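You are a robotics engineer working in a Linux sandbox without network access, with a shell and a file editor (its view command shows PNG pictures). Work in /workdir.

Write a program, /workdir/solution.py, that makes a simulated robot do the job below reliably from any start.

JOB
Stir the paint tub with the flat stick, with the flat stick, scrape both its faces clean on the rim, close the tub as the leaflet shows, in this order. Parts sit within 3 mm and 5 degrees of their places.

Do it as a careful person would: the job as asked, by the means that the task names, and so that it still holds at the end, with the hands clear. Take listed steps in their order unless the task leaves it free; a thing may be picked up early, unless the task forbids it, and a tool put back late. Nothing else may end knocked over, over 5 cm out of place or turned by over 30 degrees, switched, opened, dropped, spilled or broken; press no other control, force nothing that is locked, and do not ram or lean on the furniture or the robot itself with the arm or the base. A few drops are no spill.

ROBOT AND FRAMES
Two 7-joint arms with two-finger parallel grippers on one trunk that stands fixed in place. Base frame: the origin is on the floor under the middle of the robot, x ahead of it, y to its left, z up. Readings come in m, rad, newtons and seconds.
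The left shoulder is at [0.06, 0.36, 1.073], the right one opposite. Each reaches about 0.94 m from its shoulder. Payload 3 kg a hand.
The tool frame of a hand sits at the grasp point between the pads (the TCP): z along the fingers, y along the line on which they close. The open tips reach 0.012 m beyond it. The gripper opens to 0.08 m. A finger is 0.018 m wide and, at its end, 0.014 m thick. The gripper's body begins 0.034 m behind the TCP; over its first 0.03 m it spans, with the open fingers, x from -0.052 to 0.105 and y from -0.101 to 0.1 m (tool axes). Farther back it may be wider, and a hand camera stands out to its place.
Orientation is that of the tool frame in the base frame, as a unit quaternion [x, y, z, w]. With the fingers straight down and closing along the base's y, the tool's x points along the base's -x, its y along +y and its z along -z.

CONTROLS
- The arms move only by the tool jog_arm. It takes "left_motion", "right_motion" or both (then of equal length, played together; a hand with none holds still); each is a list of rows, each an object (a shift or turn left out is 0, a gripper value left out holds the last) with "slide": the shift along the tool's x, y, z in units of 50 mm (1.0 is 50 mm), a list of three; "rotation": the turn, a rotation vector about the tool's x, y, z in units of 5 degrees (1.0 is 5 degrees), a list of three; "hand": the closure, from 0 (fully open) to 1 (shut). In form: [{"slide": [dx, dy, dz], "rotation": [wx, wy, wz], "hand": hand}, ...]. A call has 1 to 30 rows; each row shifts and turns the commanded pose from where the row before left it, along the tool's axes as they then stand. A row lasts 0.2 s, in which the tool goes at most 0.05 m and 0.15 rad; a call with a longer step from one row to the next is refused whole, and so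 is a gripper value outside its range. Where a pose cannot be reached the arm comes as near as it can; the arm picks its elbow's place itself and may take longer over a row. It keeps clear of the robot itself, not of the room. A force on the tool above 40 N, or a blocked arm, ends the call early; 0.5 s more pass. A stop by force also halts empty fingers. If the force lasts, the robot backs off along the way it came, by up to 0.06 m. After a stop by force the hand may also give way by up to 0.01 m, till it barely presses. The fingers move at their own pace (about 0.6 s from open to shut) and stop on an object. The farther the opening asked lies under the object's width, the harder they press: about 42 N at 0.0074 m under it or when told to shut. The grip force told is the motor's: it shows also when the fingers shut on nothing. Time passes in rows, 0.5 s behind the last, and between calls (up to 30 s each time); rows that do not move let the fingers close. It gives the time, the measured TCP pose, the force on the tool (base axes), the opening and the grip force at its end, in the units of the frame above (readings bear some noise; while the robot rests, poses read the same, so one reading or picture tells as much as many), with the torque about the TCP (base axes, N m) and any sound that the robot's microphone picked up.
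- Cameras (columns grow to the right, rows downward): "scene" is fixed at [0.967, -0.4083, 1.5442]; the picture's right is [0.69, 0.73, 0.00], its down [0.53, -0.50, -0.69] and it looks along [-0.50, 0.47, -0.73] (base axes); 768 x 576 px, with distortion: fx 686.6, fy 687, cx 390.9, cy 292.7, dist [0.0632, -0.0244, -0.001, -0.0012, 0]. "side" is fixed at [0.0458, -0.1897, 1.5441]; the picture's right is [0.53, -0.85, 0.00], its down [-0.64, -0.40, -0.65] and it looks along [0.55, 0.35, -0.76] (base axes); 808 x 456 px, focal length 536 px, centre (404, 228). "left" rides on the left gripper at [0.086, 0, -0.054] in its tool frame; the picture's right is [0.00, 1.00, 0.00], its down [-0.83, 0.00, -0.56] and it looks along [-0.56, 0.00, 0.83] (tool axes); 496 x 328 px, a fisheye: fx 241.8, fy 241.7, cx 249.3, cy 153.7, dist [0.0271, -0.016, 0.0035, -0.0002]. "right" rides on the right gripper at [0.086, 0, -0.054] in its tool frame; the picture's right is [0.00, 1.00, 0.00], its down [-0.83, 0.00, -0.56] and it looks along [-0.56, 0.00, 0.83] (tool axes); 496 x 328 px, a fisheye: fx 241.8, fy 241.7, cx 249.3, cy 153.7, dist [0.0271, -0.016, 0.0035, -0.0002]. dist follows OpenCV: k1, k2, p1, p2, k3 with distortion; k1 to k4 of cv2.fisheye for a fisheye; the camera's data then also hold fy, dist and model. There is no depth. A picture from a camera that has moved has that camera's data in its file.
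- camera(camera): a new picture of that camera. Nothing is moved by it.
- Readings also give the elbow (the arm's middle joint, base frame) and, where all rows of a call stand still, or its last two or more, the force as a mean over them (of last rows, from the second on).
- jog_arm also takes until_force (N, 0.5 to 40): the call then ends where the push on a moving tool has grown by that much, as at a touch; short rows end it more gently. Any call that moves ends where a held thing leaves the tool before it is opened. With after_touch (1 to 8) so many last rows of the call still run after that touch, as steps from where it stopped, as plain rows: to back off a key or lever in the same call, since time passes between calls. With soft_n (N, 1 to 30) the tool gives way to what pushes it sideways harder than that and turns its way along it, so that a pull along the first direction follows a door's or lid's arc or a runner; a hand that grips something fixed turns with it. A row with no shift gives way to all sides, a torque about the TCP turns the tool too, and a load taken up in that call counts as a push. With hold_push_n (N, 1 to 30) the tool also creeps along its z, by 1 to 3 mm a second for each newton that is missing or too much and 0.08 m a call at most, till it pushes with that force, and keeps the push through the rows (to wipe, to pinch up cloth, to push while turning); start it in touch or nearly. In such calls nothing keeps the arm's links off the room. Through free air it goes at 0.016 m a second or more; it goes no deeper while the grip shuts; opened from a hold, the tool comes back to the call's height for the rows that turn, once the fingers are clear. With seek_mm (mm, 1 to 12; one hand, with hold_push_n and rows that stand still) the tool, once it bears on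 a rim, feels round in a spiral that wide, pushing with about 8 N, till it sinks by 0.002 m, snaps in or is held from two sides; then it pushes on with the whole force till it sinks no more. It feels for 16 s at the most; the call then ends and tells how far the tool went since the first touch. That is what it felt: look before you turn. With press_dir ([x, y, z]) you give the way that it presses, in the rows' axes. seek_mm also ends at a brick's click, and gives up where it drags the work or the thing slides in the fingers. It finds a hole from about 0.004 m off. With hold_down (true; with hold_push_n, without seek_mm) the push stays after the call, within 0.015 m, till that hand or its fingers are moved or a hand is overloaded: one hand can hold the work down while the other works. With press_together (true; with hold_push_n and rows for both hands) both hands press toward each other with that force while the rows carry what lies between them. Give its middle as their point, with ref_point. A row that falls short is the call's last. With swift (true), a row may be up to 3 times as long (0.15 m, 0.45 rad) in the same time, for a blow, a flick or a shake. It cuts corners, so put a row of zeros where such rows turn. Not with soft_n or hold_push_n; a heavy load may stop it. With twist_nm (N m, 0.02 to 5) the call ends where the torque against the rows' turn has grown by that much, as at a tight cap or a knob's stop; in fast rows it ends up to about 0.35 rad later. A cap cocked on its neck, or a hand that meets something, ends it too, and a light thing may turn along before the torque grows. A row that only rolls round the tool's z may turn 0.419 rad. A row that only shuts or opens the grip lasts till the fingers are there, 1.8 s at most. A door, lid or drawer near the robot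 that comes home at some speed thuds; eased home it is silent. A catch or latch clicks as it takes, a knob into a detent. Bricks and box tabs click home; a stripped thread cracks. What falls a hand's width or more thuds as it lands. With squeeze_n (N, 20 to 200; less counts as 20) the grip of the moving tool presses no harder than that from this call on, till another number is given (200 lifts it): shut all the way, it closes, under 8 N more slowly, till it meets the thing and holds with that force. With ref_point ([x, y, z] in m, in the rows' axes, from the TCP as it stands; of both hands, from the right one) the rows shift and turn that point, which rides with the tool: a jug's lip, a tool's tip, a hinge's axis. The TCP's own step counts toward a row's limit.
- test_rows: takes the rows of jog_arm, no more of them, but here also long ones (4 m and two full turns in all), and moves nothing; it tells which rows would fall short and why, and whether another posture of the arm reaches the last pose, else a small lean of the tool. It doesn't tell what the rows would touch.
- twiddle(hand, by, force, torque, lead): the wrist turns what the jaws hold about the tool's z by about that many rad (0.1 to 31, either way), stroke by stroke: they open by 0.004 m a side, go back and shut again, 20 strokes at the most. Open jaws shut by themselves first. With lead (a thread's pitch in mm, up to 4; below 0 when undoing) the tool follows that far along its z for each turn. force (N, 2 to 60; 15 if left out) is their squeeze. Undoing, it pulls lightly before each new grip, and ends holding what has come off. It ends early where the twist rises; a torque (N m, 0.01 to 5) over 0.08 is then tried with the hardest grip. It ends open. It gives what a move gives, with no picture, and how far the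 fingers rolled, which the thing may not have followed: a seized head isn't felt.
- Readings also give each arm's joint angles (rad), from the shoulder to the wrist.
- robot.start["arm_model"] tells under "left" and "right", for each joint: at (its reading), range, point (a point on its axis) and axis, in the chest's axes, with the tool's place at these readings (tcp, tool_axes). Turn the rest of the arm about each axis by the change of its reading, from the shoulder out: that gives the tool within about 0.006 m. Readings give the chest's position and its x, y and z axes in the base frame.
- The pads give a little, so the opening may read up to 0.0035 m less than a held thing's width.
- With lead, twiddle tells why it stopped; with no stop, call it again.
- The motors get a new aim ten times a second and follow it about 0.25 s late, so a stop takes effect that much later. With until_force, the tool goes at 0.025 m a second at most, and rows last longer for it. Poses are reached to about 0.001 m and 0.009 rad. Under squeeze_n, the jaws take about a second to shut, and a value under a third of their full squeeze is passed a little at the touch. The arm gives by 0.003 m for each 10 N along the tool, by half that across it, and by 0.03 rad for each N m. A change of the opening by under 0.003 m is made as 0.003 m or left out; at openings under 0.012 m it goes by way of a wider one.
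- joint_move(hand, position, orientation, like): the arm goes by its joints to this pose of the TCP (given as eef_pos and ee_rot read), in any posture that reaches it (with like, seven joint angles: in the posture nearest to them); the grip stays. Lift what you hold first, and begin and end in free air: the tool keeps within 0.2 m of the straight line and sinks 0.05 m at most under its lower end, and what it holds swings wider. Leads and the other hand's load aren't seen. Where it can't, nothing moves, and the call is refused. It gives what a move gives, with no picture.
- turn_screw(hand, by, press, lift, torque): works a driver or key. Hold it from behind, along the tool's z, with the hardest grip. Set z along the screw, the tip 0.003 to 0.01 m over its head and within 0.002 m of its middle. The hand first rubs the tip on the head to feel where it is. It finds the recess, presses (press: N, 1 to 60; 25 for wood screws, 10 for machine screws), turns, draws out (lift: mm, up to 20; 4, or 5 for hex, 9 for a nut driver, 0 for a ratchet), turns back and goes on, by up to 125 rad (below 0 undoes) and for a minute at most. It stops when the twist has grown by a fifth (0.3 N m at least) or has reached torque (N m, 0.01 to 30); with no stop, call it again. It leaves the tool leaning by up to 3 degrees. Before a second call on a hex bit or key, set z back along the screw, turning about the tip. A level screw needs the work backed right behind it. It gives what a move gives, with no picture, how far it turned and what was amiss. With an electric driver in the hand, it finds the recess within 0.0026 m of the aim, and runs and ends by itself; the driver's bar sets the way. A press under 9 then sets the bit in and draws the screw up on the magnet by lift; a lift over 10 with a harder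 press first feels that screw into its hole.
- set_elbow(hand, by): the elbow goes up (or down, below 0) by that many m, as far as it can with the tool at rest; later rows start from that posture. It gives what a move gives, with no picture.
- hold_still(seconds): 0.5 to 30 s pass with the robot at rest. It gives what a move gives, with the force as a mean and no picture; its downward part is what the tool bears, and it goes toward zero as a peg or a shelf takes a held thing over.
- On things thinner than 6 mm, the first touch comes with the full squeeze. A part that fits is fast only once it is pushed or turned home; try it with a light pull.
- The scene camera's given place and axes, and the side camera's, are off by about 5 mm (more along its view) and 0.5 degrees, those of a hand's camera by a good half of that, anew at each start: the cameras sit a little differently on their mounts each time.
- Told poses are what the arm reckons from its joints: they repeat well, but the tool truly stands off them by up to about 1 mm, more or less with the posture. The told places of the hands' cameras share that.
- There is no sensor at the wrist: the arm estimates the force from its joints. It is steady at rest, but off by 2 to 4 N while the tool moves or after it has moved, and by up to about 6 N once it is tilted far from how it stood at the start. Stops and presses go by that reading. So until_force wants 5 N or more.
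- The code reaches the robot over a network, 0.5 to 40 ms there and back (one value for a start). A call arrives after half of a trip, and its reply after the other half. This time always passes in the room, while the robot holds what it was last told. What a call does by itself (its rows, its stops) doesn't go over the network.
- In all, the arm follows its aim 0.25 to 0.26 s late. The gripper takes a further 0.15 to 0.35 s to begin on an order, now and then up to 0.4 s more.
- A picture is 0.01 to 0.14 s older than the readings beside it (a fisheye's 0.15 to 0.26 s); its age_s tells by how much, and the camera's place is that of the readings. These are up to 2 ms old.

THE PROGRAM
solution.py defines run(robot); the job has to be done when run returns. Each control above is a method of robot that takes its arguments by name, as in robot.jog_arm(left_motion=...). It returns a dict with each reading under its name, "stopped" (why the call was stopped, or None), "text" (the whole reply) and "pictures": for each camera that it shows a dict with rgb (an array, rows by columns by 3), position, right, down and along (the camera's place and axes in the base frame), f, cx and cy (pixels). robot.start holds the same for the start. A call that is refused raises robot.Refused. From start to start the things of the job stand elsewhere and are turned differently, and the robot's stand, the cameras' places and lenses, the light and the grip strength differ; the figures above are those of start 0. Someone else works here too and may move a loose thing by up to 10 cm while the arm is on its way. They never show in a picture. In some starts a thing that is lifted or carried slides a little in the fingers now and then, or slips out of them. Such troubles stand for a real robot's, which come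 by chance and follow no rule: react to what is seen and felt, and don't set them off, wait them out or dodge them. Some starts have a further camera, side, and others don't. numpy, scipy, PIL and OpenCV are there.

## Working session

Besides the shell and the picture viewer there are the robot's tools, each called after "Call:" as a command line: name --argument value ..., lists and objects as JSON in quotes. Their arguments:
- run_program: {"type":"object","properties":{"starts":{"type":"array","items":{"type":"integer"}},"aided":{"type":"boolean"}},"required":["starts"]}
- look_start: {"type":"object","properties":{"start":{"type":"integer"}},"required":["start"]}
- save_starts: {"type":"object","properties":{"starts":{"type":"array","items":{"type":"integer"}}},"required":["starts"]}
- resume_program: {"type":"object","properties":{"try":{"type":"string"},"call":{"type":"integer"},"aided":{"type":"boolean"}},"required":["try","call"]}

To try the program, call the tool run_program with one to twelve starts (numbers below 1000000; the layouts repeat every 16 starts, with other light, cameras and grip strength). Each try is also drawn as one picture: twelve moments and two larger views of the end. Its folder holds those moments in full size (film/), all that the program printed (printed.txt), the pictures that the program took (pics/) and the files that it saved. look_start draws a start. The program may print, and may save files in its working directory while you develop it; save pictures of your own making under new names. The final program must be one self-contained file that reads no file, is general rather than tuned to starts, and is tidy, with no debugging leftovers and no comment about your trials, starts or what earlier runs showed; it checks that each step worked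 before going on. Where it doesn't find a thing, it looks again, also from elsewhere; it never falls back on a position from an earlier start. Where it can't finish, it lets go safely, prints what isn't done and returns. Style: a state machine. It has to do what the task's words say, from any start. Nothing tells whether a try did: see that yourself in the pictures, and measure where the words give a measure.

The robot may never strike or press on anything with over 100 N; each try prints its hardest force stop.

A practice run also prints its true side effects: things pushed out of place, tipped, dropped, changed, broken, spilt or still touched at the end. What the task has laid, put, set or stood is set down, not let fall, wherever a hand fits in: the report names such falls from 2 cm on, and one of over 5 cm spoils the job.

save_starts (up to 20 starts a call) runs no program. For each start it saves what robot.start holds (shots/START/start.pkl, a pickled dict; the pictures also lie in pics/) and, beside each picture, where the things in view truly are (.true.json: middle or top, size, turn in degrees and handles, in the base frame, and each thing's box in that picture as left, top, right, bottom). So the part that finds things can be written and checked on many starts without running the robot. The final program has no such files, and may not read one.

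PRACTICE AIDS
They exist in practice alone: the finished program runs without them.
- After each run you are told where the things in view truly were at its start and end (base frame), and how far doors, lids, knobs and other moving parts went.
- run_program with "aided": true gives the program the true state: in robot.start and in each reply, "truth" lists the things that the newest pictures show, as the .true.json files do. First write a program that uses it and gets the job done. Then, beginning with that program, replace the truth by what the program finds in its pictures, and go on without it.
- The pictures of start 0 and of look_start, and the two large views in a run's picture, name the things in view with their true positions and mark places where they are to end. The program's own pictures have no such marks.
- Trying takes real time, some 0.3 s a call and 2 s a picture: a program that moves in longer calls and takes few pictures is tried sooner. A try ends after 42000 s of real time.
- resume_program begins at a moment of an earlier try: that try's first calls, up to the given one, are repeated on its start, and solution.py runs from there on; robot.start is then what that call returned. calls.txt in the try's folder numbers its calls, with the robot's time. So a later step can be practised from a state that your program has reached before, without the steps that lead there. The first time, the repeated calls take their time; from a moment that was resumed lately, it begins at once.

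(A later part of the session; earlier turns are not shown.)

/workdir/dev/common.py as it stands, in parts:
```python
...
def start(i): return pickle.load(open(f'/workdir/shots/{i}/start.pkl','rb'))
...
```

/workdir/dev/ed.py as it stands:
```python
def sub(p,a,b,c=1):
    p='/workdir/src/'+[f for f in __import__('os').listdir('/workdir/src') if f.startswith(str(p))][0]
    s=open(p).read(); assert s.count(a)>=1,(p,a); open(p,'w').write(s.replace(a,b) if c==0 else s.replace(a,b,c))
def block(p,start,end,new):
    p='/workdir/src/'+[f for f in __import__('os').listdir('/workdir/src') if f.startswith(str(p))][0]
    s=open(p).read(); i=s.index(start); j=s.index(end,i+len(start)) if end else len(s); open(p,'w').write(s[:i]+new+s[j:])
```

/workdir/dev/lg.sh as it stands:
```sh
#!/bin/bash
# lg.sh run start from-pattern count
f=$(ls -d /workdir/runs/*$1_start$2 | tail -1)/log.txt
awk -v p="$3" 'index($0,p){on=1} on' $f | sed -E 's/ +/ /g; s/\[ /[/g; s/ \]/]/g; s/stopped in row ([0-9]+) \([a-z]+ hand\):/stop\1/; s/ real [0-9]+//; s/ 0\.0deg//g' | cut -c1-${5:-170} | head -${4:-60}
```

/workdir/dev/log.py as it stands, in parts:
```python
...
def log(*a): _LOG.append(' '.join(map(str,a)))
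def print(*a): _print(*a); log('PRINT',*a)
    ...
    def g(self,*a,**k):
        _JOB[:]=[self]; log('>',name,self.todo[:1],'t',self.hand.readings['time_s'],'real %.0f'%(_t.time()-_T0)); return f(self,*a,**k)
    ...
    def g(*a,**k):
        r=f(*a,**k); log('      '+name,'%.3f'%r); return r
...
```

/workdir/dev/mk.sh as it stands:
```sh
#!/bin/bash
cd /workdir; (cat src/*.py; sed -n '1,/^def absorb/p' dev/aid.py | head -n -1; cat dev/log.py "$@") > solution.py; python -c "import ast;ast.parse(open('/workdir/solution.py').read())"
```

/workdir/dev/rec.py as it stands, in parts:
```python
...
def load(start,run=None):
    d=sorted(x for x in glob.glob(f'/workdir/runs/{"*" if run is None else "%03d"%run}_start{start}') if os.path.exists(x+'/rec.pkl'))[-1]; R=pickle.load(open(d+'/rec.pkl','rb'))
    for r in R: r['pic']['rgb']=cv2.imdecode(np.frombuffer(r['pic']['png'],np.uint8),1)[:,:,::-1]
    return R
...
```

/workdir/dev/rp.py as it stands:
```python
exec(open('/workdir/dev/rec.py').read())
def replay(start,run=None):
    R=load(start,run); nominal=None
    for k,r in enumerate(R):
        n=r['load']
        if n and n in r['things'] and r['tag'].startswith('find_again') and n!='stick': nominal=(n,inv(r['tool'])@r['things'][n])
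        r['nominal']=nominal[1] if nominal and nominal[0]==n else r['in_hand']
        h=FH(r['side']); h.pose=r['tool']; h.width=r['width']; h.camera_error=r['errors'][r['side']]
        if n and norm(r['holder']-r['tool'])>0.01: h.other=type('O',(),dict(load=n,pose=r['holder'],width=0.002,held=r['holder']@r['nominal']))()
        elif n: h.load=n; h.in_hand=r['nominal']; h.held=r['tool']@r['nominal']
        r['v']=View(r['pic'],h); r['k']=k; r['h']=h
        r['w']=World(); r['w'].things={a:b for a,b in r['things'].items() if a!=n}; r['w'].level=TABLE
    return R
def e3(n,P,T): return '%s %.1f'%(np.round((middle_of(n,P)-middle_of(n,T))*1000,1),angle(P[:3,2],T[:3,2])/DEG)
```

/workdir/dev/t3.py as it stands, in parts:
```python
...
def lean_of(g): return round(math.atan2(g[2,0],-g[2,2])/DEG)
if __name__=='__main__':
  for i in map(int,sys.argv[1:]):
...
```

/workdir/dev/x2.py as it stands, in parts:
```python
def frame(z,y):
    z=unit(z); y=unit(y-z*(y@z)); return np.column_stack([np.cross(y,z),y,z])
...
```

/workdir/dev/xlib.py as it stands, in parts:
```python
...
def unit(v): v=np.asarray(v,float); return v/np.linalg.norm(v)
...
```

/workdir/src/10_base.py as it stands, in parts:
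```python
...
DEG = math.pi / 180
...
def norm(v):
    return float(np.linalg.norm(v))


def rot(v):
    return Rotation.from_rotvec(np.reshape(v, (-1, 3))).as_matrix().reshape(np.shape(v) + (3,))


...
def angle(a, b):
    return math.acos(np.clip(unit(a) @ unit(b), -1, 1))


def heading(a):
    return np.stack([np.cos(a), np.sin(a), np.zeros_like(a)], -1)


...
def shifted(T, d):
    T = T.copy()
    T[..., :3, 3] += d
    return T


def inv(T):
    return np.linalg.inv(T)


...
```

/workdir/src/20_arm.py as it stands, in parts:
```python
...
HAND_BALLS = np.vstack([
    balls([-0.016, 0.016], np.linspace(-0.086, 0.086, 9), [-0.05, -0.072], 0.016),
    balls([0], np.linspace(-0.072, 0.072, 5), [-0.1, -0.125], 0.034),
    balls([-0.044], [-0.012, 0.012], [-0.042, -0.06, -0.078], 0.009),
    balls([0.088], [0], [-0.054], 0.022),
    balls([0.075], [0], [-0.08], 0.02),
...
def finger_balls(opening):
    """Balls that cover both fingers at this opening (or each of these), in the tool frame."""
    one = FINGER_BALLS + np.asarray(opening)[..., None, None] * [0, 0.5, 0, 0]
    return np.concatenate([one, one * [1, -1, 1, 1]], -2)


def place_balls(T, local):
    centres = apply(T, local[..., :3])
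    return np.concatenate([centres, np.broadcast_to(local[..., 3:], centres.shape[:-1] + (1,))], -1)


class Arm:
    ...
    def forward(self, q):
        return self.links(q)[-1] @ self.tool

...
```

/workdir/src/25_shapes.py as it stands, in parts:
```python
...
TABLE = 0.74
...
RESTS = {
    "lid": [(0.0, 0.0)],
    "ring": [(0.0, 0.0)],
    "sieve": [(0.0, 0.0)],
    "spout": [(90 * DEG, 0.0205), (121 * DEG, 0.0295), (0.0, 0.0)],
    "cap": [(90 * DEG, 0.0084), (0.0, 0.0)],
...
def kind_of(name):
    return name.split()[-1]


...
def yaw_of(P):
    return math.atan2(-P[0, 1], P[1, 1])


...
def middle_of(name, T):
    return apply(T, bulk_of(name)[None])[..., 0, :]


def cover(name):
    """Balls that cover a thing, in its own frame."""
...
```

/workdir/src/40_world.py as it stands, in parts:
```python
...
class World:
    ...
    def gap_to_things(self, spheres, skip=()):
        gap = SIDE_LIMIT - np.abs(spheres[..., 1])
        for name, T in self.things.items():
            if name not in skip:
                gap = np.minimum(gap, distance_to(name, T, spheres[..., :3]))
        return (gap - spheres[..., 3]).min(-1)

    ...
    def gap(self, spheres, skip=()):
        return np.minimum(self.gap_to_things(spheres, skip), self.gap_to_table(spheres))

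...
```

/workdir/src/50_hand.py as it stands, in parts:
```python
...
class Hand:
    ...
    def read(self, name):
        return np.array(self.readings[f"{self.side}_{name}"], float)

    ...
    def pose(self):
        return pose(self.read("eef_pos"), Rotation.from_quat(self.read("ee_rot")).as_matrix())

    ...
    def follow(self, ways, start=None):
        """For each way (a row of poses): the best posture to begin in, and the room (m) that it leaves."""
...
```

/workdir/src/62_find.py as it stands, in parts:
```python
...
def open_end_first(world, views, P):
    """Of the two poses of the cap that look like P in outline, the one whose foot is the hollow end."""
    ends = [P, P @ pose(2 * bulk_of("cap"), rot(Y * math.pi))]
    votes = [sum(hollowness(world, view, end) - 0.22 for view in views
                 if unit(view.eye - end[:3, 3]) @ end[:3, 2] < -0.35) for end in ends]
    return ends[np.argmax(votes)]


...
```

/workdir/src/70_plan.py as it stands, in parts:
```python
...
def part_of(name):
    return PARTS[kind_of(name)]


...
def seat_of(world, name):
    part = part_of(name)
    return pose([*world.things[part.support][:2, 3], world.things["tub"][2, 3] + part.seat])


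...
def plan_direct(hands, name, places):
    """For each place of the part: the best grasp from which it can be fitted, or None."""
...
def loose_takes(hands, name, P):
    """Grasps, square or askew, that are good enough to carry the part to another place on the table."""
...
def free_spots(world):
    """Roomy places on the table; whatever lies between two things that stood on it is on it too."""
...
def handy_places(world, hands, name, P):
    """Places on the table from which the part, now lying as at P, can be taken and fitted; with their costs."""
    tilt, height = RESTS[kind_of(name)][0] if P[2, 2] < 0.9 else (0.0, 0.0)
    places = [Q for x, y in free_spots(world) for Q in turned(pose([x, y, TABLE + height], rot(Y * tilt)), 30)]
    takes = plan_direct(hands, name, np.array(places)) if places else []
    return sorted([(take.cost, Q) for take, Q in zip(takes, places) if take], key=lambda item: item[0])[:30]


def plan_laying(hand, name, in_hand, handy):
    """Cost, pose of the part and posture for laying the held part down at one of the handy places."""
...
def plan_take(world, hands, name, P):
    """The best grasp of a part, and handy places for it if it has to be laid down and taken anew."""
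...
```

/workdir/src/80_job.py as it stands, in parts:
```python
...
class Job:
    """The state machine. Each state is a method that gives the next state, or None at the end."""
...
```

```bash
cd /workdir; dev/lg.sh 027 69 "> take_part ['spout']" 16; dev/lg.sh 027 70 "> take_part ['cap']" 16; grep -B8 -A22 "held thing left" runs/027_start67/log.txt | sed -E 's/ +/ /g' | cut -c1-150 | head -40
```

```text
> take_part ['spout'] t 613.2
 fit #73-74 spout 0.04 [0.798 -0.0467 0.7605] err [-28.2 -60. -0.5] 36.8deg
PRINT Trying again: the spout is not where it was.
> recover ['spout'] t 631.0
> review ['spout'] t 631.0
 fit #75-77 tub 0.54 [0.5102 0.0167 0.746] err [0.2 -1.3 -0.]
 fit #75-77 glass 0.52 [0.646 -0.0627 0.74] err [-0. -0.7 0.]
 fit #75-80 spout 0.58 [0.8445 0.0163 0.7695] err [15.9 4.1 0.2] 20.7deg
> take_part ['spout'] t 658.7
 fit #81-82 spout 0.67 [0.8653 0.0271 0.7695] err [13.2 3.2 0.2] 94.5deg
PRINT Trying again: no hand can take the spout where it lies.
> recover ['spout'] t 684.6
> review ['spout'] t 684.6
 fit #83-85 tub 0.61 [0.5096 0.0177 0.746] err [-0.4 -0.3 -0.]
 fit #83-85 glass 0.60 [0.6461 -0.0619 0.74] err [0.1 0.1 0.]
> take_part ['spout'] t 703.2
> take_part ['cap'] t 716.7
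 fit #91-92 cap 0.87 [0.7671 0.1694 0.7484] err [0.2 -0.9 0.4] 180.0deg
 hollowness 0.076
 hollowness 0.086
PRINT Trying again: no hand can take the cap where it lies.
> recover ['cap'] t 725.5
> review ['cap'] t 735.5
 fit #93-95 tub 0.52 [0.6098 0.0183 0.746] err [-1.2 0.3 0.]
 fit #93-95 glass 0.52 [0.7899 0.0475 0.74] err [2.9 -1.5 0.]
> take_part ['cap'] t 745.4
 fit #96-97 cap 0.87 [0.7669 0.1696 0.7484] err [0. -0.7 0.4] 179.7deg
 hollowness 0.097
 hollowness 0.118
 take left cost 5.68 lean 90 skew 0 roll 0 
 settle #98 cap 0.86 moved [-0. -0.2 0.] 0.2deg err [-0. -0.8 0.4] 0.1deg
 settle #99 cap 0.86 moved [0.2 0.2 0.] 0.1deg err [0.2 -0.6 0.4] 0.1deg
> take_part ['cap'] t 841.6 real 2235
 fit #105-106 cap 0.85 [ 0.3441 -0.1073 0.7484] err [0.2 1.1 0.4] 85.0deg
 hollowness 0.114
 hollowness 0.833
 take left cost 0.65 lean -50 skew 0 roll 0 
 settle #107 cap 0.63 moved [ 0.2 -0.6 0. ] 0.1deg err [0.4 0.5 0.4] 95.0deg
 settle #108 cap 0.70 moved [0. 0.5 0. ] 0.2deg err [0.4 0.9 0.4] 95.2deg
 width 0.0158 grip 30.0
 l t 880.7 [ 0.3439 -0.1045 0.8252] F [-0.9 -0.8 -0.9] w 0.0 stopped in row 5 (left hand): the held thing left 
PRINT Trying again: the left hand was stopped: stopped in row 5 (left hand): the held thing left the tool; the commanded pose is now the measured one.
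> recover ['cap'] t 880.7 real 2260
> review ['cap'] t 880.7 real 2260
 fit #109-111 tub 0.49 [0.5098 0.0188 0.746 ] err [-1.2 0.8 -0. ] 0.0deg
 fit #109-111 glass 0.57 [0.6727 0.0071 0.74 ] err [0.7 0.1 0. ] 0.0deg
 fit #109-114 cap 0.62 [ 0.3404 -0.0568 0.7484] err [ 0.8 -0.1 0.4] 89.8deg
> take_part ['cap'] t 904.9 real 2278
 fit #115-116 cap 0.83 [ 0.3423 -0.0771 0.7484] err [0.5 0.3 0.4] 87.6deg
 hollowness 0.415
 hollowness 0.105
 take left cost 0.74 lean -50 skew 0 roll 0 
 settle #117 cap 0.65 moved [0.3 0.1 0. ] 0.4deg err [0.9 0.3 0.4] 87.3deg
 settle #118 cap 0.72 moved [ 0. -0.4 0. ] 0.2deg err [ 0.9 -0.1 0.4] 87.1deg
 width 0.0158 grip 29.6
> fit_part ['cap'] t 941.1 real 2303
 settle #119 cap 0.63 moved [-0. -0.1 0. ] 0.0deg err [ 0.6 -0.4 0.7] 88.1deg
 fit #119 cap 0.63 [ 0.3422 -0.0777 0.8184] err [ 0.6 -0.4 0.4] 88.1deg
 held #119 was 0.63 err [ 0.6 -0.4 0.6] 88.1deg 
 settle #120 cap 0.53 moved [-0.1 -0. 0.1] 0.0deg err [-0.4 0.2 -0.2] 0.9deg
 fit #120 cap 0.59 [0.5104 0.0181 0.9531] err [-0.6 0.1 -0.4] 0.9deg
 held #120 was 0.56 err [-0.3 0.2 -0.3] 0.9deg 
 settle #120 spout 0.71 moved [ 0.1 -0.4 0. ] 0.0deg err [-0.2 0. -0.5] 0.0deg
 settle #121 cap 0.59 moved [ 0.1 -0.1 0.1] 0.0deg err [-0.3 0.3 0.1] 0.9deg
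```

```bash
cd /workdir; cat > dev/pl.py <<'E'
exec(open('/workdir/dev/rp.py').read())
def job_at(things,stack=('tub',),s=0,footholds=None):
    class Rb: start=start(s%16)
    J=Job(Rb); w=J.world; w.things=dict(things); w.level=TABLE; w.stack=list(stack); w.footholds=footholds or [T[:2,3] for T in things.values()]
    for h in J.hands: setp(h,h.arm.forward(h.rest)[0],h.rest)
    return J,w
def setp(h,T,q):
    h.readings[h.side+'_eef_pos']=T[:3,3]; h.readings[h.side+'_ee_rot']=Rotation.from_matrix(T[:3,:3]).as_quat(); h.readings[h.side+'_joint angles']=q
E
cat > /tmp/r2.py <<'E'
exec(open('/workdir/dev/pl.py').read())
for s,k,n in ((69,83,'spout'),(70,93,'cap')):
    R=load(s,27); J,w=job_at(R[k]['things'],['tub','lid','purple ring','sieve']+['spout']*(n=='cap'),s,[T[:2,3] for T in R[12]['things'].values()])
    P=w.things.pop(n); print(P[:3,3],P[:3,2]); t0=time.time()
    print('direct',plan_direct(J.hands,n,P[None])[0])
    handy=handy_places(w,J.hands,n,P); print('handy',len(handy),[round(c,1) for c,_ in handy[::5]],free_spots(w))
    L=loose_takes(J.hands,n,P); print('loose',len(L))
    for t in L[:12]:
        G=P@t.grasp; print('  ',t.hand.side,round(t.cost,1),G[:3,2],G[:3,1],np.round(t.posture,2),plan_laying(t.hand,n,inv(t.grasp),handy)[0])
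    print(time.time()-t0)
print(J.hands[0].arm.low,J.hands[0].arm.high,J.hands[0].arm.points)
E
python /tmp/r2.py
```

```text
[0.8653 0.0271 0.7695] [-0.605  -0.6072 -0.515 ]
direct None
handy 30 [np.float64(0.7), np.float64(0.7), np.float64(1.1), np.float64(1.2), np.float64(1.7), np.float64(2.1)] [array([0.66, 0.15]), array([0.71, 0.05]), array([ 0.35, -0.01]), array([0.56, 0.17]), array([ 0.76, -0.  ]), array([ 0.58, -0.11])]
loose 0
5.303637742996216
[0.7835 0.1566 0.7484] [-0.7885  0.615  -0.    ]
direct None
handy 30 [np.float64(0.7), np.float64(0.7), np.float64(0.7), np.float64(0.8), np.float64(1.3), np.float64(1.6)] [array([ 0.72, -0.13]), array([0.51, 0.15]), array([ 0.47, -0.04]), array([ 0.56, -0.12]), array([0.47, 0.05]), array([0.59, 0.16])]
loose 10
   left 2.9 [-0.  0. -1.] [ 0.615   0.7885 -0.    ] [ 0.55  0.98 -0.39  1.32  0.41  0.92 -0.6 ] inf
   left 3.2 [-0.  0. -1.] [-0.8833  0.4687 -0.    ] [ 0.55  0.97 -0.39  1.34  0.41  0.91  1.14] inf
   left 3.2 [-0. -0. -1.] [ 0.8833 -0.4687 -0.    ] [ 0.55  0.97 -0.39  1.34  0.41  0.91 -2.  ] inf
   left 3.2 [-0.  0. -1.] [-0.8833  0.4687 -0.    ] [ 0.55  0.99 -0.39  1.32  0.41  0.92  1.15] inf
   left 3.3 [-0. -0. -1.] [ 0.8833 -0.4687 -0.    ] [ 0.55  0.99 -0.39  1.32  0.41  0.92 -1.99] inf
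   left 3.3 [-0.  0. -1.] [-0.9513  0.3082 -0.    ] [ 0.55  0.96 -0.39  1.37  0.41  0.9   1.31] inf
   left 3.5 [-0.  0. -1.] [-0.9513  0.3082 -0.    ] [ 0.55  0.97 -0.39  1.34  0.41  0.91  1.32] inf
   left 4.1 [-0.  0. -1.] [-0.8833  0.4687 -0.    ] [ 0.55  0.96 -0.39  1.37  0.41  0.9   1.14] inf
   left 4.2 [-0. -0. -1.] [ 0.8833 -0.4687 -0.    ] [ 0.55  0.96 -0.39  1.37  0.41  0.9  -2.  ] inf
   left 4.3 [-0.  0. -1.] [-0.9513  0.3082 -0.    ] [ 0.55  0.98 -0.39  1.32  0.41  0.92  1.32] inf
3.835984945297241
[-2.8623 -1.7279 -2.8623  0.1047 -2.8623 -0.576  -3.6477] [2.8623 1.7279 2.8623 3.0369 2.8623 3.1241 2.0769] [[0.0599 0.36   1.0729]
 [0.0599 0.36   1.0729]
 [0.0334 0.3629 1.3878]
 [0.1135 0.344  1.3947]
 [0.4741 0.2606 1.2634]
 [0.4741 0.2606 1.2634]
 [0.5599 0.2411 1.1564]]
```

```bash
cd /workdir; python - <<'E'
exec(open('/workdir/dev/ed.py').read())
sub(62,'rot(Y * math.pi))]','rot(X * math.pi))]')
E
grep -n "levelled" src/*.py | head; cat > /tmp/r3.py <<'E'
exec(open('/workdir/dev/pl.py').read())
s,k,n=69,83,'spout'
R=load(s,27); J,w=job_at(R[k]['things'],['tub','lid','purple ring','sieve'],s,[T[:2,3] for T in R[12]['things'].values()])
P=w.things.pop(n); name=n; part=part_of(n); print({k:np.round(T[:2,3],2).tolist() for k,T in w.things.items()})
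yaw, roll, lean, along = (a.ravel() for a in np.meshgrid(np.arange(0, 360, 10) * DEG, np.arange(-48, 49, 8) * DEG, np.arange(-60, 61, 10) * DEG, [0]))
Rm = (rot(np.outer(yaw + yaw_of(P), Z)) @ frame(0 * Z, -Z, Y)[:3, :3] @ rot(np.outer(roll, X)) @ rot(np.outer(lean, Y)))
skew = np.arcsin(np.minimum(np.abs(Rm[:, :, 1] @ P[:3, 2]), 1))
G = pose(P[:3, 3] + np.outer(part.grip + along, P[:3, 2]), Rm)
for h in J.hands:
    ok=(w.gap(place_balls(G,HAND_BALLS))>0.003)&(w.gap(place_balls(G,finger_balls(0.06)))>-0.005)&(G[:,:3,2]@unit((P[:3,3]-h.arm.shoulder)*(X+Y))>0)
    q,room=h.follow(G[ok][:,None]); i=np.flatnonzero(ok)[room>0.002]; print(h.side,ok.sum(),len(i))
    for j in sorted(i,key=lambda j:skew[j])[:10]: print('  skew %.0f roll %.0f lean %.0f'%(skew[j]/DEG,roll[j]/DEG,lean[j]/DEG),G[j,:3,2],'room %.3f'%room[list(np.flatnonzero(ok)).index(j)],np.round(q[list(np.flatnonzero(ok)).index(j)],2))
E
python /tmp/r3.py
```

```text
src/25_shapes.py:57:def levelled(P):
{'tub': [0.51, 0.02], 'leaflet': [0.58, 0.24], 'glass': [0.65, -0.06], 'green ring': [0.29, 0.05], 'yellow ring': [0.32, 0.13], 'cap': [0.44, 0.12], 'stick': [0.64, -0.08], 'lid': [0.51, 0.02], 'purple ring': [0.51, 0.02], 'sieve': [0.51, 0.02]}
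left 638 0
right 638 0
```

```bash
cd /workdir; cat > /tmp/r4.py <<'E'
exec(open('/workdir/dev/pl.py').read())
lay={}
for s in range(32,48):
    d=glob.glob(f'/workdir/runs/*_start{s}/rec.pkl')[0]; R=pickle.load(open(d,'rb')); t=dict(R[11]['truth']); t['purple ring']=t.pop('ring'); lay[s%16]=t
pickle.dump(lay,open('/workdir/dev/layouts.pkl','wb'))
for k,t in lay.items(): print(k,len(t),{n[:3]:np.round(middle_of(n,T)[:2],2).tolist() for n,T in t.items() if n in('tub','glass','lid','purple ring','sieve','spout','cap')})
for d in sorted(glob.glob('/workdir/runs/*/rec.pkl')):
    R=pickle.load(open(d,'rb'))
    if len(R)<25: continue
    held=set()
    for a,b in zip(R,R[1:]):
        held.add(a['load']); held.add(b['load'])
        for n,T in b['truth'].items():
            if n in a['truth'] and n not in held and n!='leaflet':
                p,q=middle_of(n,a['truth'][n]),middle_of(n,T)
                if norm(p-q)>0.012: print(d[14:25],n,np.round(p,3),np.round(q-p,3),'%.3f'%norm(p-q),b['tag'],'turn %.0f'%(angle(T[:3,2],a['truth'][n][:3,2])/DEG))
E
python /tmp/r4.py
```

```text
0 11 {'tub': [0.56, 0.02], 'sie': [0.51, 0.14], 'lid': [0.42, -0.1], 'spo': [0.78, -0.02], 'cap': [0.71, -0.08], 'gla': [0.68, 0.07], 'pur': [0.41, 0.04]}
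1 11 {'tub': [0.51, 0.02], 'sie': [0.66, -0.09], 'lid': [0.35, -0.1], 'spo': [0.82, -0.07], 'cap': [0.77, 0.06], 'gla': [0.61, 0.14], 'pur': [0.43, 0.15]}
2 11 {'tub': [0.66, 0.07], 'sie': [0.67, -0.06], 'lid': [0.47, -0.07], 'spo': [0.51, 0.08], 'cap': [0.55, 0.16], 'gla': [0.8, 0.09], 'pur': [0.78, -0.06]}
3 11 {'tub': [0.51, 0.02], 'sie': [0.81, 0.06], 'lid': [0.34, -0.08], 'spo': [0.55, -0.13], 'cap': [0.73, -0.06], 'gla': [0.67, 0.01], 'pur': [0.62, 0.13]}
4 11 {'tub': [0.61, 0.12], 'sie': [0.62, 0.0], 'lid': [0.42, -0.01], 'spo': [0.82, 0.02], 'cap': [0.58, -0.06], 'gla': [0.79, 0.1], 'pur': [0.55, 0.23]}
5 11 {'tub': [0.51, 0.02], 'sie': [0.74, 0.01], 'lid': [0.53, -0.12], 'spo': [0.82, -0.04], 'cap': [0.43, 0.11], 'gla': [0.65, -0.06], 'pur': [0.39, -0.04]}
6 11 {'tub': [0.61, 0.02], 'sie': [0.55, 0.16], 'lid': [0.56, -0.12], 'spo': [0.77, -0.12], 'cap': [0.78, 0.16], 'gla': [0.79, 0.05], 'pur': [0.47, 0.01]}
7 11 {'tub': [0.56, 0.12], 'sie': [0.57, 0.24], 'lid': [0.42, 0.04], 'spo': [0.63, 0.25], 'cap': [0.58, -0.04], 'gla': [0.68, 0.05], 'pur': [0.47, 0.23]}
8 11 {'tub': [0.66, 0.12], 'sie': [0.82, 0.05], 'lid': [0.56, -0.06], 'spo': [0.7, 0.21], 'cap': [0.7, -0.04], 'gla': [0.78, 0.21], 'pur': [0.56, 0.22]}
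9 11 {'tub': [0.51, 0.02], 'sie': [0.47, 0.18], 'lid': [0.48, -0.13], 'spo': [0.7, -0.01], 'cap': [0.65, -0.03], 'gla': [0.67, 0.11], 'pur': [0.57, 0.15]}
10 11 {'tub': [0.56, 0.07], 'sie': [0.86, -0.01], 'lid': [0.55, -0.08], 'spo': [0.73, -0.07], 'cap': [0.52, 0.2], 'gla': [0.65, 0.18], 'pur': [0.38, -0.0]}
11 11 {'tub': [0.51, 0.02], 'sie': [0.77, 0.11], 'lid': [0.66, -0.12], 'spo': [0.56, 0.12], 'cap': [0.62, 0.1], 'gla': [0.69, 0.09], 'pur': [0.3, -0.04]}
12 11 {'tub': [0.51, 0.02], 'sie': [0.4, 0.04], 'lid': [0.3, -0.04], 'spo': [0.77, 0.05], 'cap': [0.69, 0.06], 'gla': [0.53, 0.14], 'pur': [0.4, 0.15]}
13 11 {'tub': [0.66, 0.07], 'sie': [0.74, -0.1], 'lid': [0.5, -0.07], 'spo': [0.83, 0.01], 'cap': [0.73, 0.16], 'gla': [0.82, 0.13], 'pur': [0.55, 0.12]}
14 11 {'tub': [0.61, 0.02], 'sie': [0.54, 0.14], 'lid': [0.43, -0.1], 'spo': [0.7, -0.08], 'cap': [0.54, -0.11], 'gla': [0.78, -0.03], 'pur': [0.61, -0.09]}
15 11 {'tub': [0.61, 0.02], 'sie': [0.5, 0.03], 'lid': [0.42, -0.1], 'spo': [0.66, 0.15], 'cap': [0.53, 0.13], 'gla': [0.77, 0.04], 'pur': [0.68, -0.12]}
015_start16 spout [ 0.779 -0.015  0.76 ] [-0.018 -0.104  0.001] 0.105 again spout turn 178
015_start16 spout [ 0.762 -0.119  0.761] [-0.342  0.066 -0.   ] 0.348 again spout turn 130
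016_start18 spout [0.506 0.079 0.76 ] [-0.017 -0.129  0.001] 0.131 again spout turn 89
016_start18 cap [0.545 0.163 0.748] [-0.079 -0.246 -0.   ] 0.258 inspect cap turn 75
016_start21 cap [0.428 0.114 0.748] [-0.092 -0.127 -0.   ] 0.157 inspect cap turn 102
016_start22 spout [ 0.77  -0.118  0.76 ] [-0.204 -0.028  0.001] 0.206 again spout turn 1
016_start22 cap [0.775 0.164 0.748] [-0.228 -0.286 -0.   ] 0.366 inspect cap turn 145
019_start48 lid [ 0.416 -0.095  0.749] [ 0.088 -0.023  0.   ] 0.091 find_again lid turn 0
020_start50 spout [0.506 0.079 0.76 ] [-0.031 -0.019  0.002] 0.036 inspect_part spout turn 137
020_start50 spout [0.475 0.06  0.762] [-0.033 -0.055 -0.001] 0.064 inspect_part spout turn 138
023_start48 cap [ 0.708 -0.084  0.748] [-0.03  -0.007  0.001] 0.031 inspect_part cap turn 69
023_start48 cap [ 0.678 -0.091  0.749] [-0.017 -0.005 -0.001] 0.018 inspect_part cap turn 47
023_start48 tub [0.561 0.018 0.775] [0.001 0.    0.018] 0.018 check_part cap turn 1
027_start68 cap [ 0.575 -0.062  0.748] [ 0.095 -0.004 -0.   ] 0.095 inspect_part cap turn 103
027_start69 spout [ 0.821 -0.041  0.76 ] [0.021 0.055 0.001] 0.059 inspect_part spout turn 104
027_start72 purple ring [0.562 0.223 0.746] [-0.021 -0.056  0.   ] 0.060 inspect_part purple ring turn 0
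```

```bash
cd /workdir; cat > dev/mc.py <<'E'
exec(open('/workdir/dev/pl.py').read())
LAY=pickle.load(open('/workdir/dev/layouts.pkl','rb')); ORDER=['lid','purple ring','sieve','spout','cap']
def case(s,n,k):
    J,w=job_at(LAY[s],['tub'],s); rg=np.random.default_rng([s,ORDER.index(n),k])
    for m in ORDER[:ORDER.index(n)]: w.things[m]=seat_of(w,m); w.stack.append(m)
    P0=w.things.pop(n)
    while True:
        tilt,h=RESTS[kind_of(n)][int(n=='spout' and rg.random()<0.35)]
        P=pose([0,0,TABLE+h],rot(Z*rg.uniform(0,6.28))@rot(Y*tilt)); c=middle_of(n,P0)+rg.uniform(0.03,0.1)*heading(rg.uniform(0,6.28))
        P=shifted(P,(c-middle_of(n,P))*(X+Y))
        if w.gap_to_things(place_balls(P,cover(n)))>0.01: return J,w,P
if __name__=='__main__':
  for s in eval(sys.argv[1]):
    for n,c in zip(ORDER,(3,3,4,6,6)):
        for k in range(c):
            J,w,P=case(s,n,k); t0=time.time(); gap=w.gap_to_things(place_balls(P,cover(n)))
            try: t,h=plan_take(w,J.hands,n,P); out='%s %.1f %s'%(t.hand.side,t.cost,'staged' if h else 'direct')
            except Trouble: out='FAIL'
            print(s,n[-5:].strip(),k,np.round(middle_of(n,P)[:2],2),np.round(P[:3,2],1),'gap %.3f'%gap,out,'%.0fs'%(time.time()-t0),flush=True)
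E
export OMP_NUM_THREADS=1; nohup python dev/mc.py "range(0,16,2)" > /tmp/mc0.txt 2>&1 &
OMP_NUM_THREADS=1 nohup python dev/mc.py "range(1,16,2)" > /tmp/mc1.txt 2>&1 &
dev/mk.sh
```

```text
(no output)
```

Call:
run_program --starts '[73,74,75,76,77,78,79,80]' --aided true

```text
start 73: the program ran to its end; ended at 793 s after 525 calls; force stops 0; side effects: none; picture: runs/028_start73/film.png
truly, at the start (base frame, m): flat stick middle [0.671, 0.126, 0.849], turned -105.0 degrees; paint tub middle [0.51, 0.018, 0.786], turned 0.0 degrees; purple ring middle [0.57, 0.148, 0.746], turned -111.0 degrees; sieve middle [0.466, 0.178, 0.755], turned 77.0 degrees; tub lid middle [0.48, -0.134, 0.76], turned 92.0 degrees; spout middle [0.707, -0.015, 0.76], turned -72.0 degrees; spout cap middle [0.65, -0.033, 0.748], turned 78.0 degrees; leaflet middle [0.57, 0.342, 0.873], turned -9.0 degrees; drip glass middle [0.667, 0.109, 0.79], turned -15.0 degrees; yellow ring middle [0.325, 0.133, 0.746], turned 0.0 degrees
truly, at the end (base frame, m): flat stick middle [0.67, 0.127, 0.849], turned -106.0 degrees; paint tub middle [0.51, 0.019, 0.786], turned 0.0 degrees; purple ring middle [0.511, 0.019, 0.836], turned -123.0 degrees; sieve middle [0.511, 0.019, 0.852], turned 64.0 degrees; tub lid middle [0.51, 0.019, 0.839], turned 103.0 degrees; spout middle [0.51, 0.019, 0.873], turned -105.0 degrees; spout cap middle [0.51, 0.019, 0.894], turned 113.0 degrees
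The paint is stirred, the stick is scraped and the tub is closed.

start 74: the program ran to its end; ended at 1016 s after 674 calls; force stops 0; side effects: none; picture: runs/028_start74/film.png
truly, at the start (base frame, m): flat stick middle [0.658, 0.191, 0.849], turned -127.0 degrees; paint tub middle [0.56, 0.068, 0.786], turned 0.0 degrees; purple ring middle [0.38, -0.001, 0.746], turned -44.0 degrees; sieve middle [0.855, -0.011, 0.755], turned -138.0 degrees; tub lid middle [0.547, -0.081, 0.76], turned -16.0 degrees; spout middle [0.738, -0.067, 0.76], turned 26.0 degrees; spout cap middle [0.515, 0.2, 0.748], turned -147.0 degrees; leaflet middle [0.542, 0.373, 0.873], turned 1.0 degrees; drip glass middle [0.648, 0.177, 0.79], turned -37.0 degrees; yellow ring middle [0.375, 0.183, 0.746], turned 0.0 degrees
truly, at the end (base frame, m): flat stick middle [0.66, 0.19, 0.848], turned -126.0 degrees; paint tub middle [0.561, 0.068, 0.786], turned -1.0 degrees; purple ring middle [0.56, 0.068, 0.836], turned -48.0 degrees; sieve middle [0.561, 0.067, 0.852], turned -113.0 degrees; tub lid middle [0.561, 0.068, 0.839], turned -18.0 degrees; spout middle [0.561, 0.068, 0.873], turned 96.0 degrees; spout cap middle [0.561, 0.068, 0.894], turned 82.0 degrees
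Trying again: the lid is not where it was.
Trying again: the left hand was stopped: stopped in row 5 (left hand): the held thing left the tool; the commanded pose is now the measured one.
Trying again: the left hand was stopped: stopped in row 5 (left hand): the held thing left the tool; the commanded pose is now the measured one.
The paint is stirred, the stick is scraped and the tub is closed.

start 75: the program ran to its end; ended at 878 s after 573 calls; force stops 0; side effects: none; picture: runs/028_start75/film.png
truly, at the start (base frame, m): flat stick middle [0.687, 0.104, 0.849], turned -64.0 degrees; paint tub middle [0.51, 0.018, 0.786], turned 0.0 degrees; purple ring middle [0.301, -0.042, 0.746], turned -152.0 degrees; sieve middle [0.77, 0.108, 0.755], turned 110.0 degrees; tub lid middle [0.658, -0.124, 0.76], turned 82.0 degrees; spout middle [0.559, 0.124, 0.756], turned 87.0 degrees; spout cap middle [0.622, 0.102, 0.748], turned 54.0 degrees; leaflet middle [0.484, 0.329, 0.873], turned 7.0 degrees; drip glass middle [0.694, 0.089, 0.79], turned 26.0 degrees
truly, at the end (base frame, m): flat stick middle [0.687, 0.104, 0.846], turned -66.0 degrees; paint tub middle [0.51, 0.018, 0.786], turned 3.0 degrees; purple ring middle [0.51, 0.018, 0.836], turned 172.0 degrees; sieve middle [0.51, 0.018, 0.852], turned 94.0 degrees; tub lid middle [0.51, 0.018, 0.839], turned 93.0 degrees; spout middle [0.51, 0.018, 0.873], turned 103.0 degrees; spout cap middle [0.51, 0.018, 0.894], turned 50.0 degrees
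Trying again: no clear way for the left arm.
The paint is stirred, the stick is scraped and the tub is closed.

start 76: the program ran to its end; ended at 876 s after 578 calls; force stops 0; side effects: none; picture: runs/028_start76/film.png
truly, at the start (base frame, m): flat stick middle [0.531, 0.155, 0.849], turned -89.0 degrees; paint tub middle [0.51, 0.018, 0.786], turned 0.0 degrees; purple ring middle [0.402, 0.149, 0.746], turned 20.0 degrees; sieve middle [0.405, 0.037, 0.755], turned -106.0 degrees; tub lid middle [0.305, -0.044, 0.76], turned -1.0 degrees; spout middle [0.78, 0.045, 0.76], turned -32.0 degrees; spout cap middle [0.69, 0.062, 0.748], turned -165.0 degrees; leaflet middle [0.496, 0.338, 0.873], turned 6.0 degrees; drip glass middle [0.531, 0.138, 0.79], turned 1.0 degrees
truly, at the end (base frame, m): flat stick middle [0.526, 0.154, 0.846], turned -76.0 degrees; paint tub middle [0.51, 0.018, 0.786], turned 3.0 degrees; purple ring middle [0.511, 0.018, 0.836], turned 22.0 degrees; sieve middle [0.51, 0.018, 0.852], turned -144.0 degrees; tub lid middle [0.51, 0.018, 0.839], turned 30.0 degrees; spout middle [0.51, 0.018, 0.873], turned -66.0 degrees; spout cap middle [0.51, 0.018, 0.894], turned -45.0 degrees
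Trying again: no clear way for the left arm.
The paint is stirred, the stick is scraped and the tub is closed.

start 77: the program ran to its end; ended at 1026 s after 656 calls; force stops 0; side effects: none; picture: runs/028_start77/film.png
truly, at the start (base frame, m): flat stick middle [0.832, 0.144, 0.849], turned -123.0 degrees; paint tub middle [0.66, 0.068, 0.786], turned 0.0 degrees; purple ring middle [0.554, 0.121, 0.746], turned -108.0 degrees; sieve middle [0.736, -0.098, 0.755], turned -30.0 degrees; tub lid middle [0.497, -0.074, 0.76], turned 130.0 degrees; spout middle [0.842, 0.02, 0.76], turned 36.0 degrees; spout cap middle [0.733, 0.163, 0.748], turned -138.0 degrees; leaflet middle [0.663, 0.347, 0.873], turned 6.0 degrees; yellow ring middle [0.475, 0.183, 0.746], turned 0.0 degrees
truly, at the end (base frame, m): flat stick middle [0.831, 0.145, 0.847], turned -128.0 degrees; paint tub middle [0.661, 0.067, 0.786], turned -1.0 degrees; purple ring middle [0.661, 0.068, 0.836], turned -123.0 degrees; sieve middle [0.66, 0.067, 0.852], turned -23.0 degrees; tub lid middle [0.661, 0.067, 0.839], turned 149.0 degrees; spout middle [0.661, 0.067, 0.873], turned 129.0 degrees; spout cap middle [0.661, 0.067, 0.894], turned 134.0 degrees
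Trying again: the right hand met something on its way to the spout.
Trying again: the right hand met something on its way to the spout.
The paint is stirred, the stick is scraped and the tub is closed.

start 78: the program ran to its end; ended at 767 s after 497 calls; force stops 0; side effects: none; picture: runs/028_start78/film.png
truly, at the start (base frame, m): flat stick middle [0.789, -0.014, 0.849], turned -106.0 degrees; paint tub middle [0.61, 0.018, 0.786], turned 0.0 degrees; purple ring middle [0.609, -0.091, 0.746], turned -41.0 degrees; sieve middle [0.54, 0.14, 0.755], turned -167.0 degrees; tub lid middle [0.429, -0.098, 0.76], turned 145.0 degrees; spout middle [0.704, -0.089, 0.76], turned -75.0 degrees; spout cap middle [0.541, -0.109, 0.748], turned -155.0 degrees; leaflet middle [0.65, 0.322, 0.873], turned 2.0 degrees; yellow ring middle [0.425, 0.133, 0.746], turned 0.0 degrees; drip glass middle [0.785, -0.031, 0.79], turned -16.0 degrees; green ring middle [0.385, 0.053, 0.746], turned 0.0 degrees
truly, at the end (base frame, m): flat stick middle [0.791, -0.014, 0.848], turned -107.0 degrees; paint tub middle [0.61, 0.019, 0.786], turned 1.0 degrees; purple ring middle [0.611, 0.019, 0.836], turned -31.0 degrees; sieve middle [0.61, 0.018, 0.852], turned 180.0 degrees; tub lid middle [0.61, 0.019, 0.839], turned 134.0 degrees; spout middle [0.61, 0.019, 0.873], turned 180.0 degrees; spout cap middle [0.61, 0.019, 0.894], turned 119.0 degrees
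Trying again: the lid is not where it was.
The paint is stirred, the stick is scraped and the tub is closed.

start 79: the program ran to its end; ended at 887 s after 590 calls; force stops 0; side effects: none; picture: runs/028_start79/film.png
truly, at the start (base frame, m): flat stick middle [0.773, 0.061, 0.849], turned -100.0 degrees; paint tub middle [0.61, 0.018, 0.786], turned 0.0 degrees; purple ring middle [0.676, -0.119, 0.746], turned -98.0 degrees; sieve middle [0.504, 0.026, 0.755], turned -6.0 degrees; tub lid middle [0.425, -0.095, 0.76], turned -127.0 degrees; spout middle [0.656, 0.142, 0.76], turned -153.0 degrees; spout cap middle [0.532, 0.128, 0.748], turned 121.0 degrees; leaflet middle [0.656, 0.319, 0.873], turned 5.0 degrees
truly, at the end (base frame, m): flat stick middle [0.773, 0.061, 0.847], turned -105.0 degrees; paint tub middle [0.61, 0.017, 0.786], turned 0.0 degrees; purple ring middle [0.61, 0.017, 0.836], turned -83.0 degrees; sieve middle [0.61, 0.016, 0.852], turned 18.0 degrees; tub lid middle [0.61, 0.017, 0.839], turned -121.0 degrees; spout middle [0.61, 0.017, 0.873], turned -101.0 degrees; spout cap middle [0.61, 0.017, 0.894], turned -60.0 degrees
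Trying again: the left arm was stopped: stopped (left hand): the arm was blocked; the commanded pose is now the measured one.
Trying again: the spout is not where it was.
The paint is stirred, the stick is scraped and the tub is closed.

start 80: the program ran to its end; ended at 729 s after 491 calls; force stops 0; side effects: none; picture: runs/028_start80/film.png
truly, at the start (base frame, m): flat stick middle [0.682, 0.089, 0.849], turned -80.0 degrees; paint tub middle [0.56, 0.018, 0.786], turned 0.0 degrees; purple ring middle [0.409, 0.037, 0.746], turned 7.0 degrees; sieve middle [0.513, 0.142, 0.755], turned -89.0 degrees; tub lid middle [0.416, -0.095, 0.76], turned 171.0 degrees; spout middle [0.774, -0.024, 0.76], turned -125.0 degrees; spout cap middle [0.708, -0.084, 0.748], turned 80.0 degrees; leaflet middle [0.516, 0.347, 0.873], turned -9.0 degrees; drip glass middle [0.685, 0.072, 0.79], turned 10.0 degrees; yellow ring middle [0.375, 0.133, 0.746], turned 0.0 degrees; green ring middle [0.335, 0.053, 0.746], turned 0.0 degrees
truly, at the end (base frame, m): flat stick middle [0.682, 0.089, 0.846], turned -80.0 degrees; paint tub middle [0.561, 0.017, 0.786], turned 0.0 degrees; purple ring middle [0.561, 0.018, 0.836], turned 10.0 degrees; sieve middle [0.561, 0.018, 0.852], turned -94.0 degrees; tub lid middle [0.561, 0.017, 0.839], turned -176.0 degrees; spout middle [0.561, 0.017, 0.873], turned -105.0 degrees; spout cap middle [0.561, 0.017, 0.894], turned -110.0 degrees
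Trying again: the tub is not seen where it was.
The paint is stirred, the stick is scraped and the tub is closed.
```

```bash
cd /workdir; cat > dev/g.sh <<'E'
#!/bin/bash
# g.sh run start pattern before after
f=$(ls -d /workdir/runs/*$1_start$2 | tail -1)/log.txt
grep -F -B${4:-6} -A${5:-4} -- "$3" $f | sed -E 's/ +/ /g; s/\[ /[/g; s/ \]/]/g; s/stopped in row ([0-9]+) \([a-z]+ hand\):/stop\1/; s/ real [0-9]+//; s/ 0\.0deg//g' | cut -c1-160
E
chmod +x dev/g.sh; for s in 79 77 75 76; do echo == $s; dev/g.sh 028 $s "Trying again: the left" 6 3;  dev/g.sh 028 $s "Trying again: the right" 6 1; dev/g.sh 028 $s "Trying again: no" 6 3; done; cat /tmp/mc?.txt | wc -l; grep -h FAIL /tmp/mc?.txt
```

```text
== 79
> survey ['stir the paint'] t 0.0
 l t 5.3 [0.3419 0.3558 1.2308] F [-0.1 -0.2 -0.7] w 0.0799 stopped (left hand): the arm was blocked; the comm ['the left forearm leant on something, up to 58 N
PRINT Trying again: the left arm was stopped: stopped (left hand): the arm was blocked; the commanded pose is now the measured one.
> recover ['stir the paint'] t 5.3
> survey ['stir the paint'] t 5.3
 l t 6.4 [0.2999 0.3903 1.2497] F [0.3 -1.3 1.1] w 0.0799 ['stops so far: 1']
== 77
> take_part ['spout'] t 636.1
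 fit #76-77 spout 0.75 [0.8213 0.0052 0.7605] err [-0.1 0.1 0.5] 0.3deg
 take right cost 2.95 lean 120 skew 0 roll -8 staged
 settle #78 spout 0.65 moved [0. -0.2 0.] 0.1deg err [-0.1 -0.1 0.5] 0.4deg
 settle #79 spout 0.75 moved [0.1 0.1 0.] err [0. 0.1 0.5] 0.5deg
 r t 669.2 [0.834 0.0136 0.7608] F [-1.6 0.7 2.6] w 0.0553 stop6 the force on the to 
PRINT Trying again: the right hand met something on its way to the spout.
> recover ['spout'] t 669.2
--
> take_part ['spout'] t 687.0
 fit #83-84 spout 0.75 [0.8213 0.005 0.7605] err [-0. -0.1 0.5] 0.3deg
 take right cost 2.95 lean 120 skew 0 roll -8 staged
 settle #85 spout 0.64 moved [0.3 0.1 0.] 0.1deg err [0.2 0.1 0.5] 0.4deg
 settle #86 spout 0.74 moved [-0.1 -0. 0.] 0.1deg err [0.1 0.1 0.5] 0.3deg
 r t 719.7 [0.8336 0.0131 0.7607] F [-2.3 -0.8 3.3] w 0.0552 stop5 the force on the to 
PRINT Trying again: the right hand met something on its way to the spout.
> recover ['spout'] t 719.7
== 75
 settle #95 cap 0.65 moved [-0.1 -0.2 0.] err [0. -0.3 0.4] 0.1deg
 width 0.024 grip 39.0
> lay_part ['cap'] t 789.0
 settle #96 cap -0.13 moved [-0.1 0. 0.] err [-6.1 -2.9 -0.] 97.9deg
 fit #96 cap 0.07 [0.6161 0.0939 0.8072] err [-5.9 -2.7 -10.8] 97.9deg
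 held #96 was -0.14 err [-6. -2.9 -0.1] 97.9deg 
PRINT Trying again: no clear way for the left arm.
> recover ['cap'] t 790.0
> lay_part ['cap'] t 795.1
 settle #97 cap -0.16 moved [-0. 0. 0.] err [-6.2 -3.4 0.6] 97.9deg
== 76
 settle #54 purple ring 0.76 moved [-0.2 -0.1 0.] err [-0.1 0.3 0.5]
 width 0.0467 grip 30.9
> fit_part ['purple ring'] t 501.9
 settle #55 purple ring 0.72 moved [-0. 0.2 -0.] err [-0.4 -0.4 0.6] 0.2deg
 fit #55 purple ring 0.73 [0.4014 0.1493 0.8098] err [-0.6 -0.7 0.3] 0.2deg
 held #55 was 0.72 err [-0.3 -0.6 0.6] 0.2deg 
PRINT Trying again: no clear way for the left arm.
> recover ['purple ring'] t 502.9
> fit_part ['purple ring'] t 508.3
 settle #56 purple ring 0.76 moved [0.1 0.2 -0.] err [0.3 -0.4 0.3] 0.2deg
352
2 ring 0 [0.8  0.03] [0. 0. 1.] gap 0.014 FAIL 13s
6 cap 1 [0.85 0.16] [-0.8  0.6  0. ] gap 0.059 FAIL 4s
6 cap 5 [0.78 0.12] [-0.2 -1.   0. ] gap 0.040 FAIL 4s
8 spout 1 [0.71 0.25] [ 0.2  0.8 -0.5] gap 0.027 FAIL 4s
8 spout 2 [0.74 0.28] [ 1.  -0.1  0. ] gap 0.032 FAIL 5s
10 sieve 0 [ 0.93 -0.02] [0. 0. 1.] gap 0.159 FAIL 20s
10 sieve 2 [0.89 0.02] [0. 0. 1.] gap 0.139 FAIL 18s
3 cap 1 [ 0.68 -0.05] [0.8 0.6 0. ] gap 0.023 FAIL 4s
5 spout 4 [ 0.9  -0.04] [-0.  1.  0.] gap 0.209 FAIL 5s
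11 cap 4 [0.65 0.15] [ 0.4 -0.9  0. ] gap 0.040 FAIL 4s
13 spout 0 [0.78 0.08] [0.3 1.  0. ] gap 0.011 FAIL 5s
13 spout 3 [0.92 0.02] [ 0.7 -0.5 -0.5] gap 0.105 FAIL 6s
13 spout 4 [0.88 0.07] [0.6 0.8 0. ] gap 0.043 FAIL 5s
13 cap 1 [0.76 0.21] [-0.3 -1.   0. ] gap 0.039 FAIL 4s
13 cap 2 [0.79 0.21] [-0.4  0.9  0. ] gap 0.036 FAIL 4s
13 cap 3 [0.76 0.14] [ 0.9 -0.4  0. ] gap 0.020 FAIL 4s
```

```bash
cd /workdir; head -3 runs/028_start79/log.txt | cut -c1-600; head -5 runs/028_start79/calls.txt; grep -l "leant" runs/*/log.txt runs/*/printed.txt; ls runs/028_start79 runs/028_start79/film | head -40; cat runs/02[678]*/log.txt | grep -o "\['[a-z][^]]*\]$" | sed -E 's/[-0-9.]+/N/g' | sort | uniq -c | sort -rn | head
```

```text
> survey ['stir the paint'] t 0.0 real 0
      l t 5.3 [0.3419 0.3558 1.2308] F [-0.1 -0.2 -0.7] w 0.0799 stopped (left hand): the arm was blocked; the comm ['the left forearm leant on something, up to 58 N', 'stops so far: 1']
PRINT Trying again: the left arm was stopped: stopped (left hand): the arm was blocked; the commanded pose is now the measured one.
1 2.0 s joint_move
2 4.1 s joint_move
3 5.3 s joint_move
4 6.4 s joint_move
5 7.9 s joint_move
runs/027_start70/log.txt
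runs/028_start79/log.txt
runs/028_start79:
calls.txt
film
film.png
log.txt
pics
printed.txt
rec.pkl
solution.py

runs/028_start79/film:
00_0s.png
01_21s.png
02_65s.png
03_111s.png
04_166s.png
05_212s.png
06_297s.png
07_373s.png
08_519s.png
09_644s.png
10_839s.png
11_887s.png
    470 ['stops so far: N']
     48 ['heard: snap']
      3 ['heard: snap', 'stops so far: N']
      1 ['the left forearm leant on something, up to N N']
      1 ['the left forearm leant on something, up to N N', 'stops so far: N']
```

Call:
save_starts --starts '[79]'

```text
shots/79: start.pkl, pics/000_scene.true.json, pics/000_right.true.json, pics/000_left.true.json, pics/000_side.true.json
```

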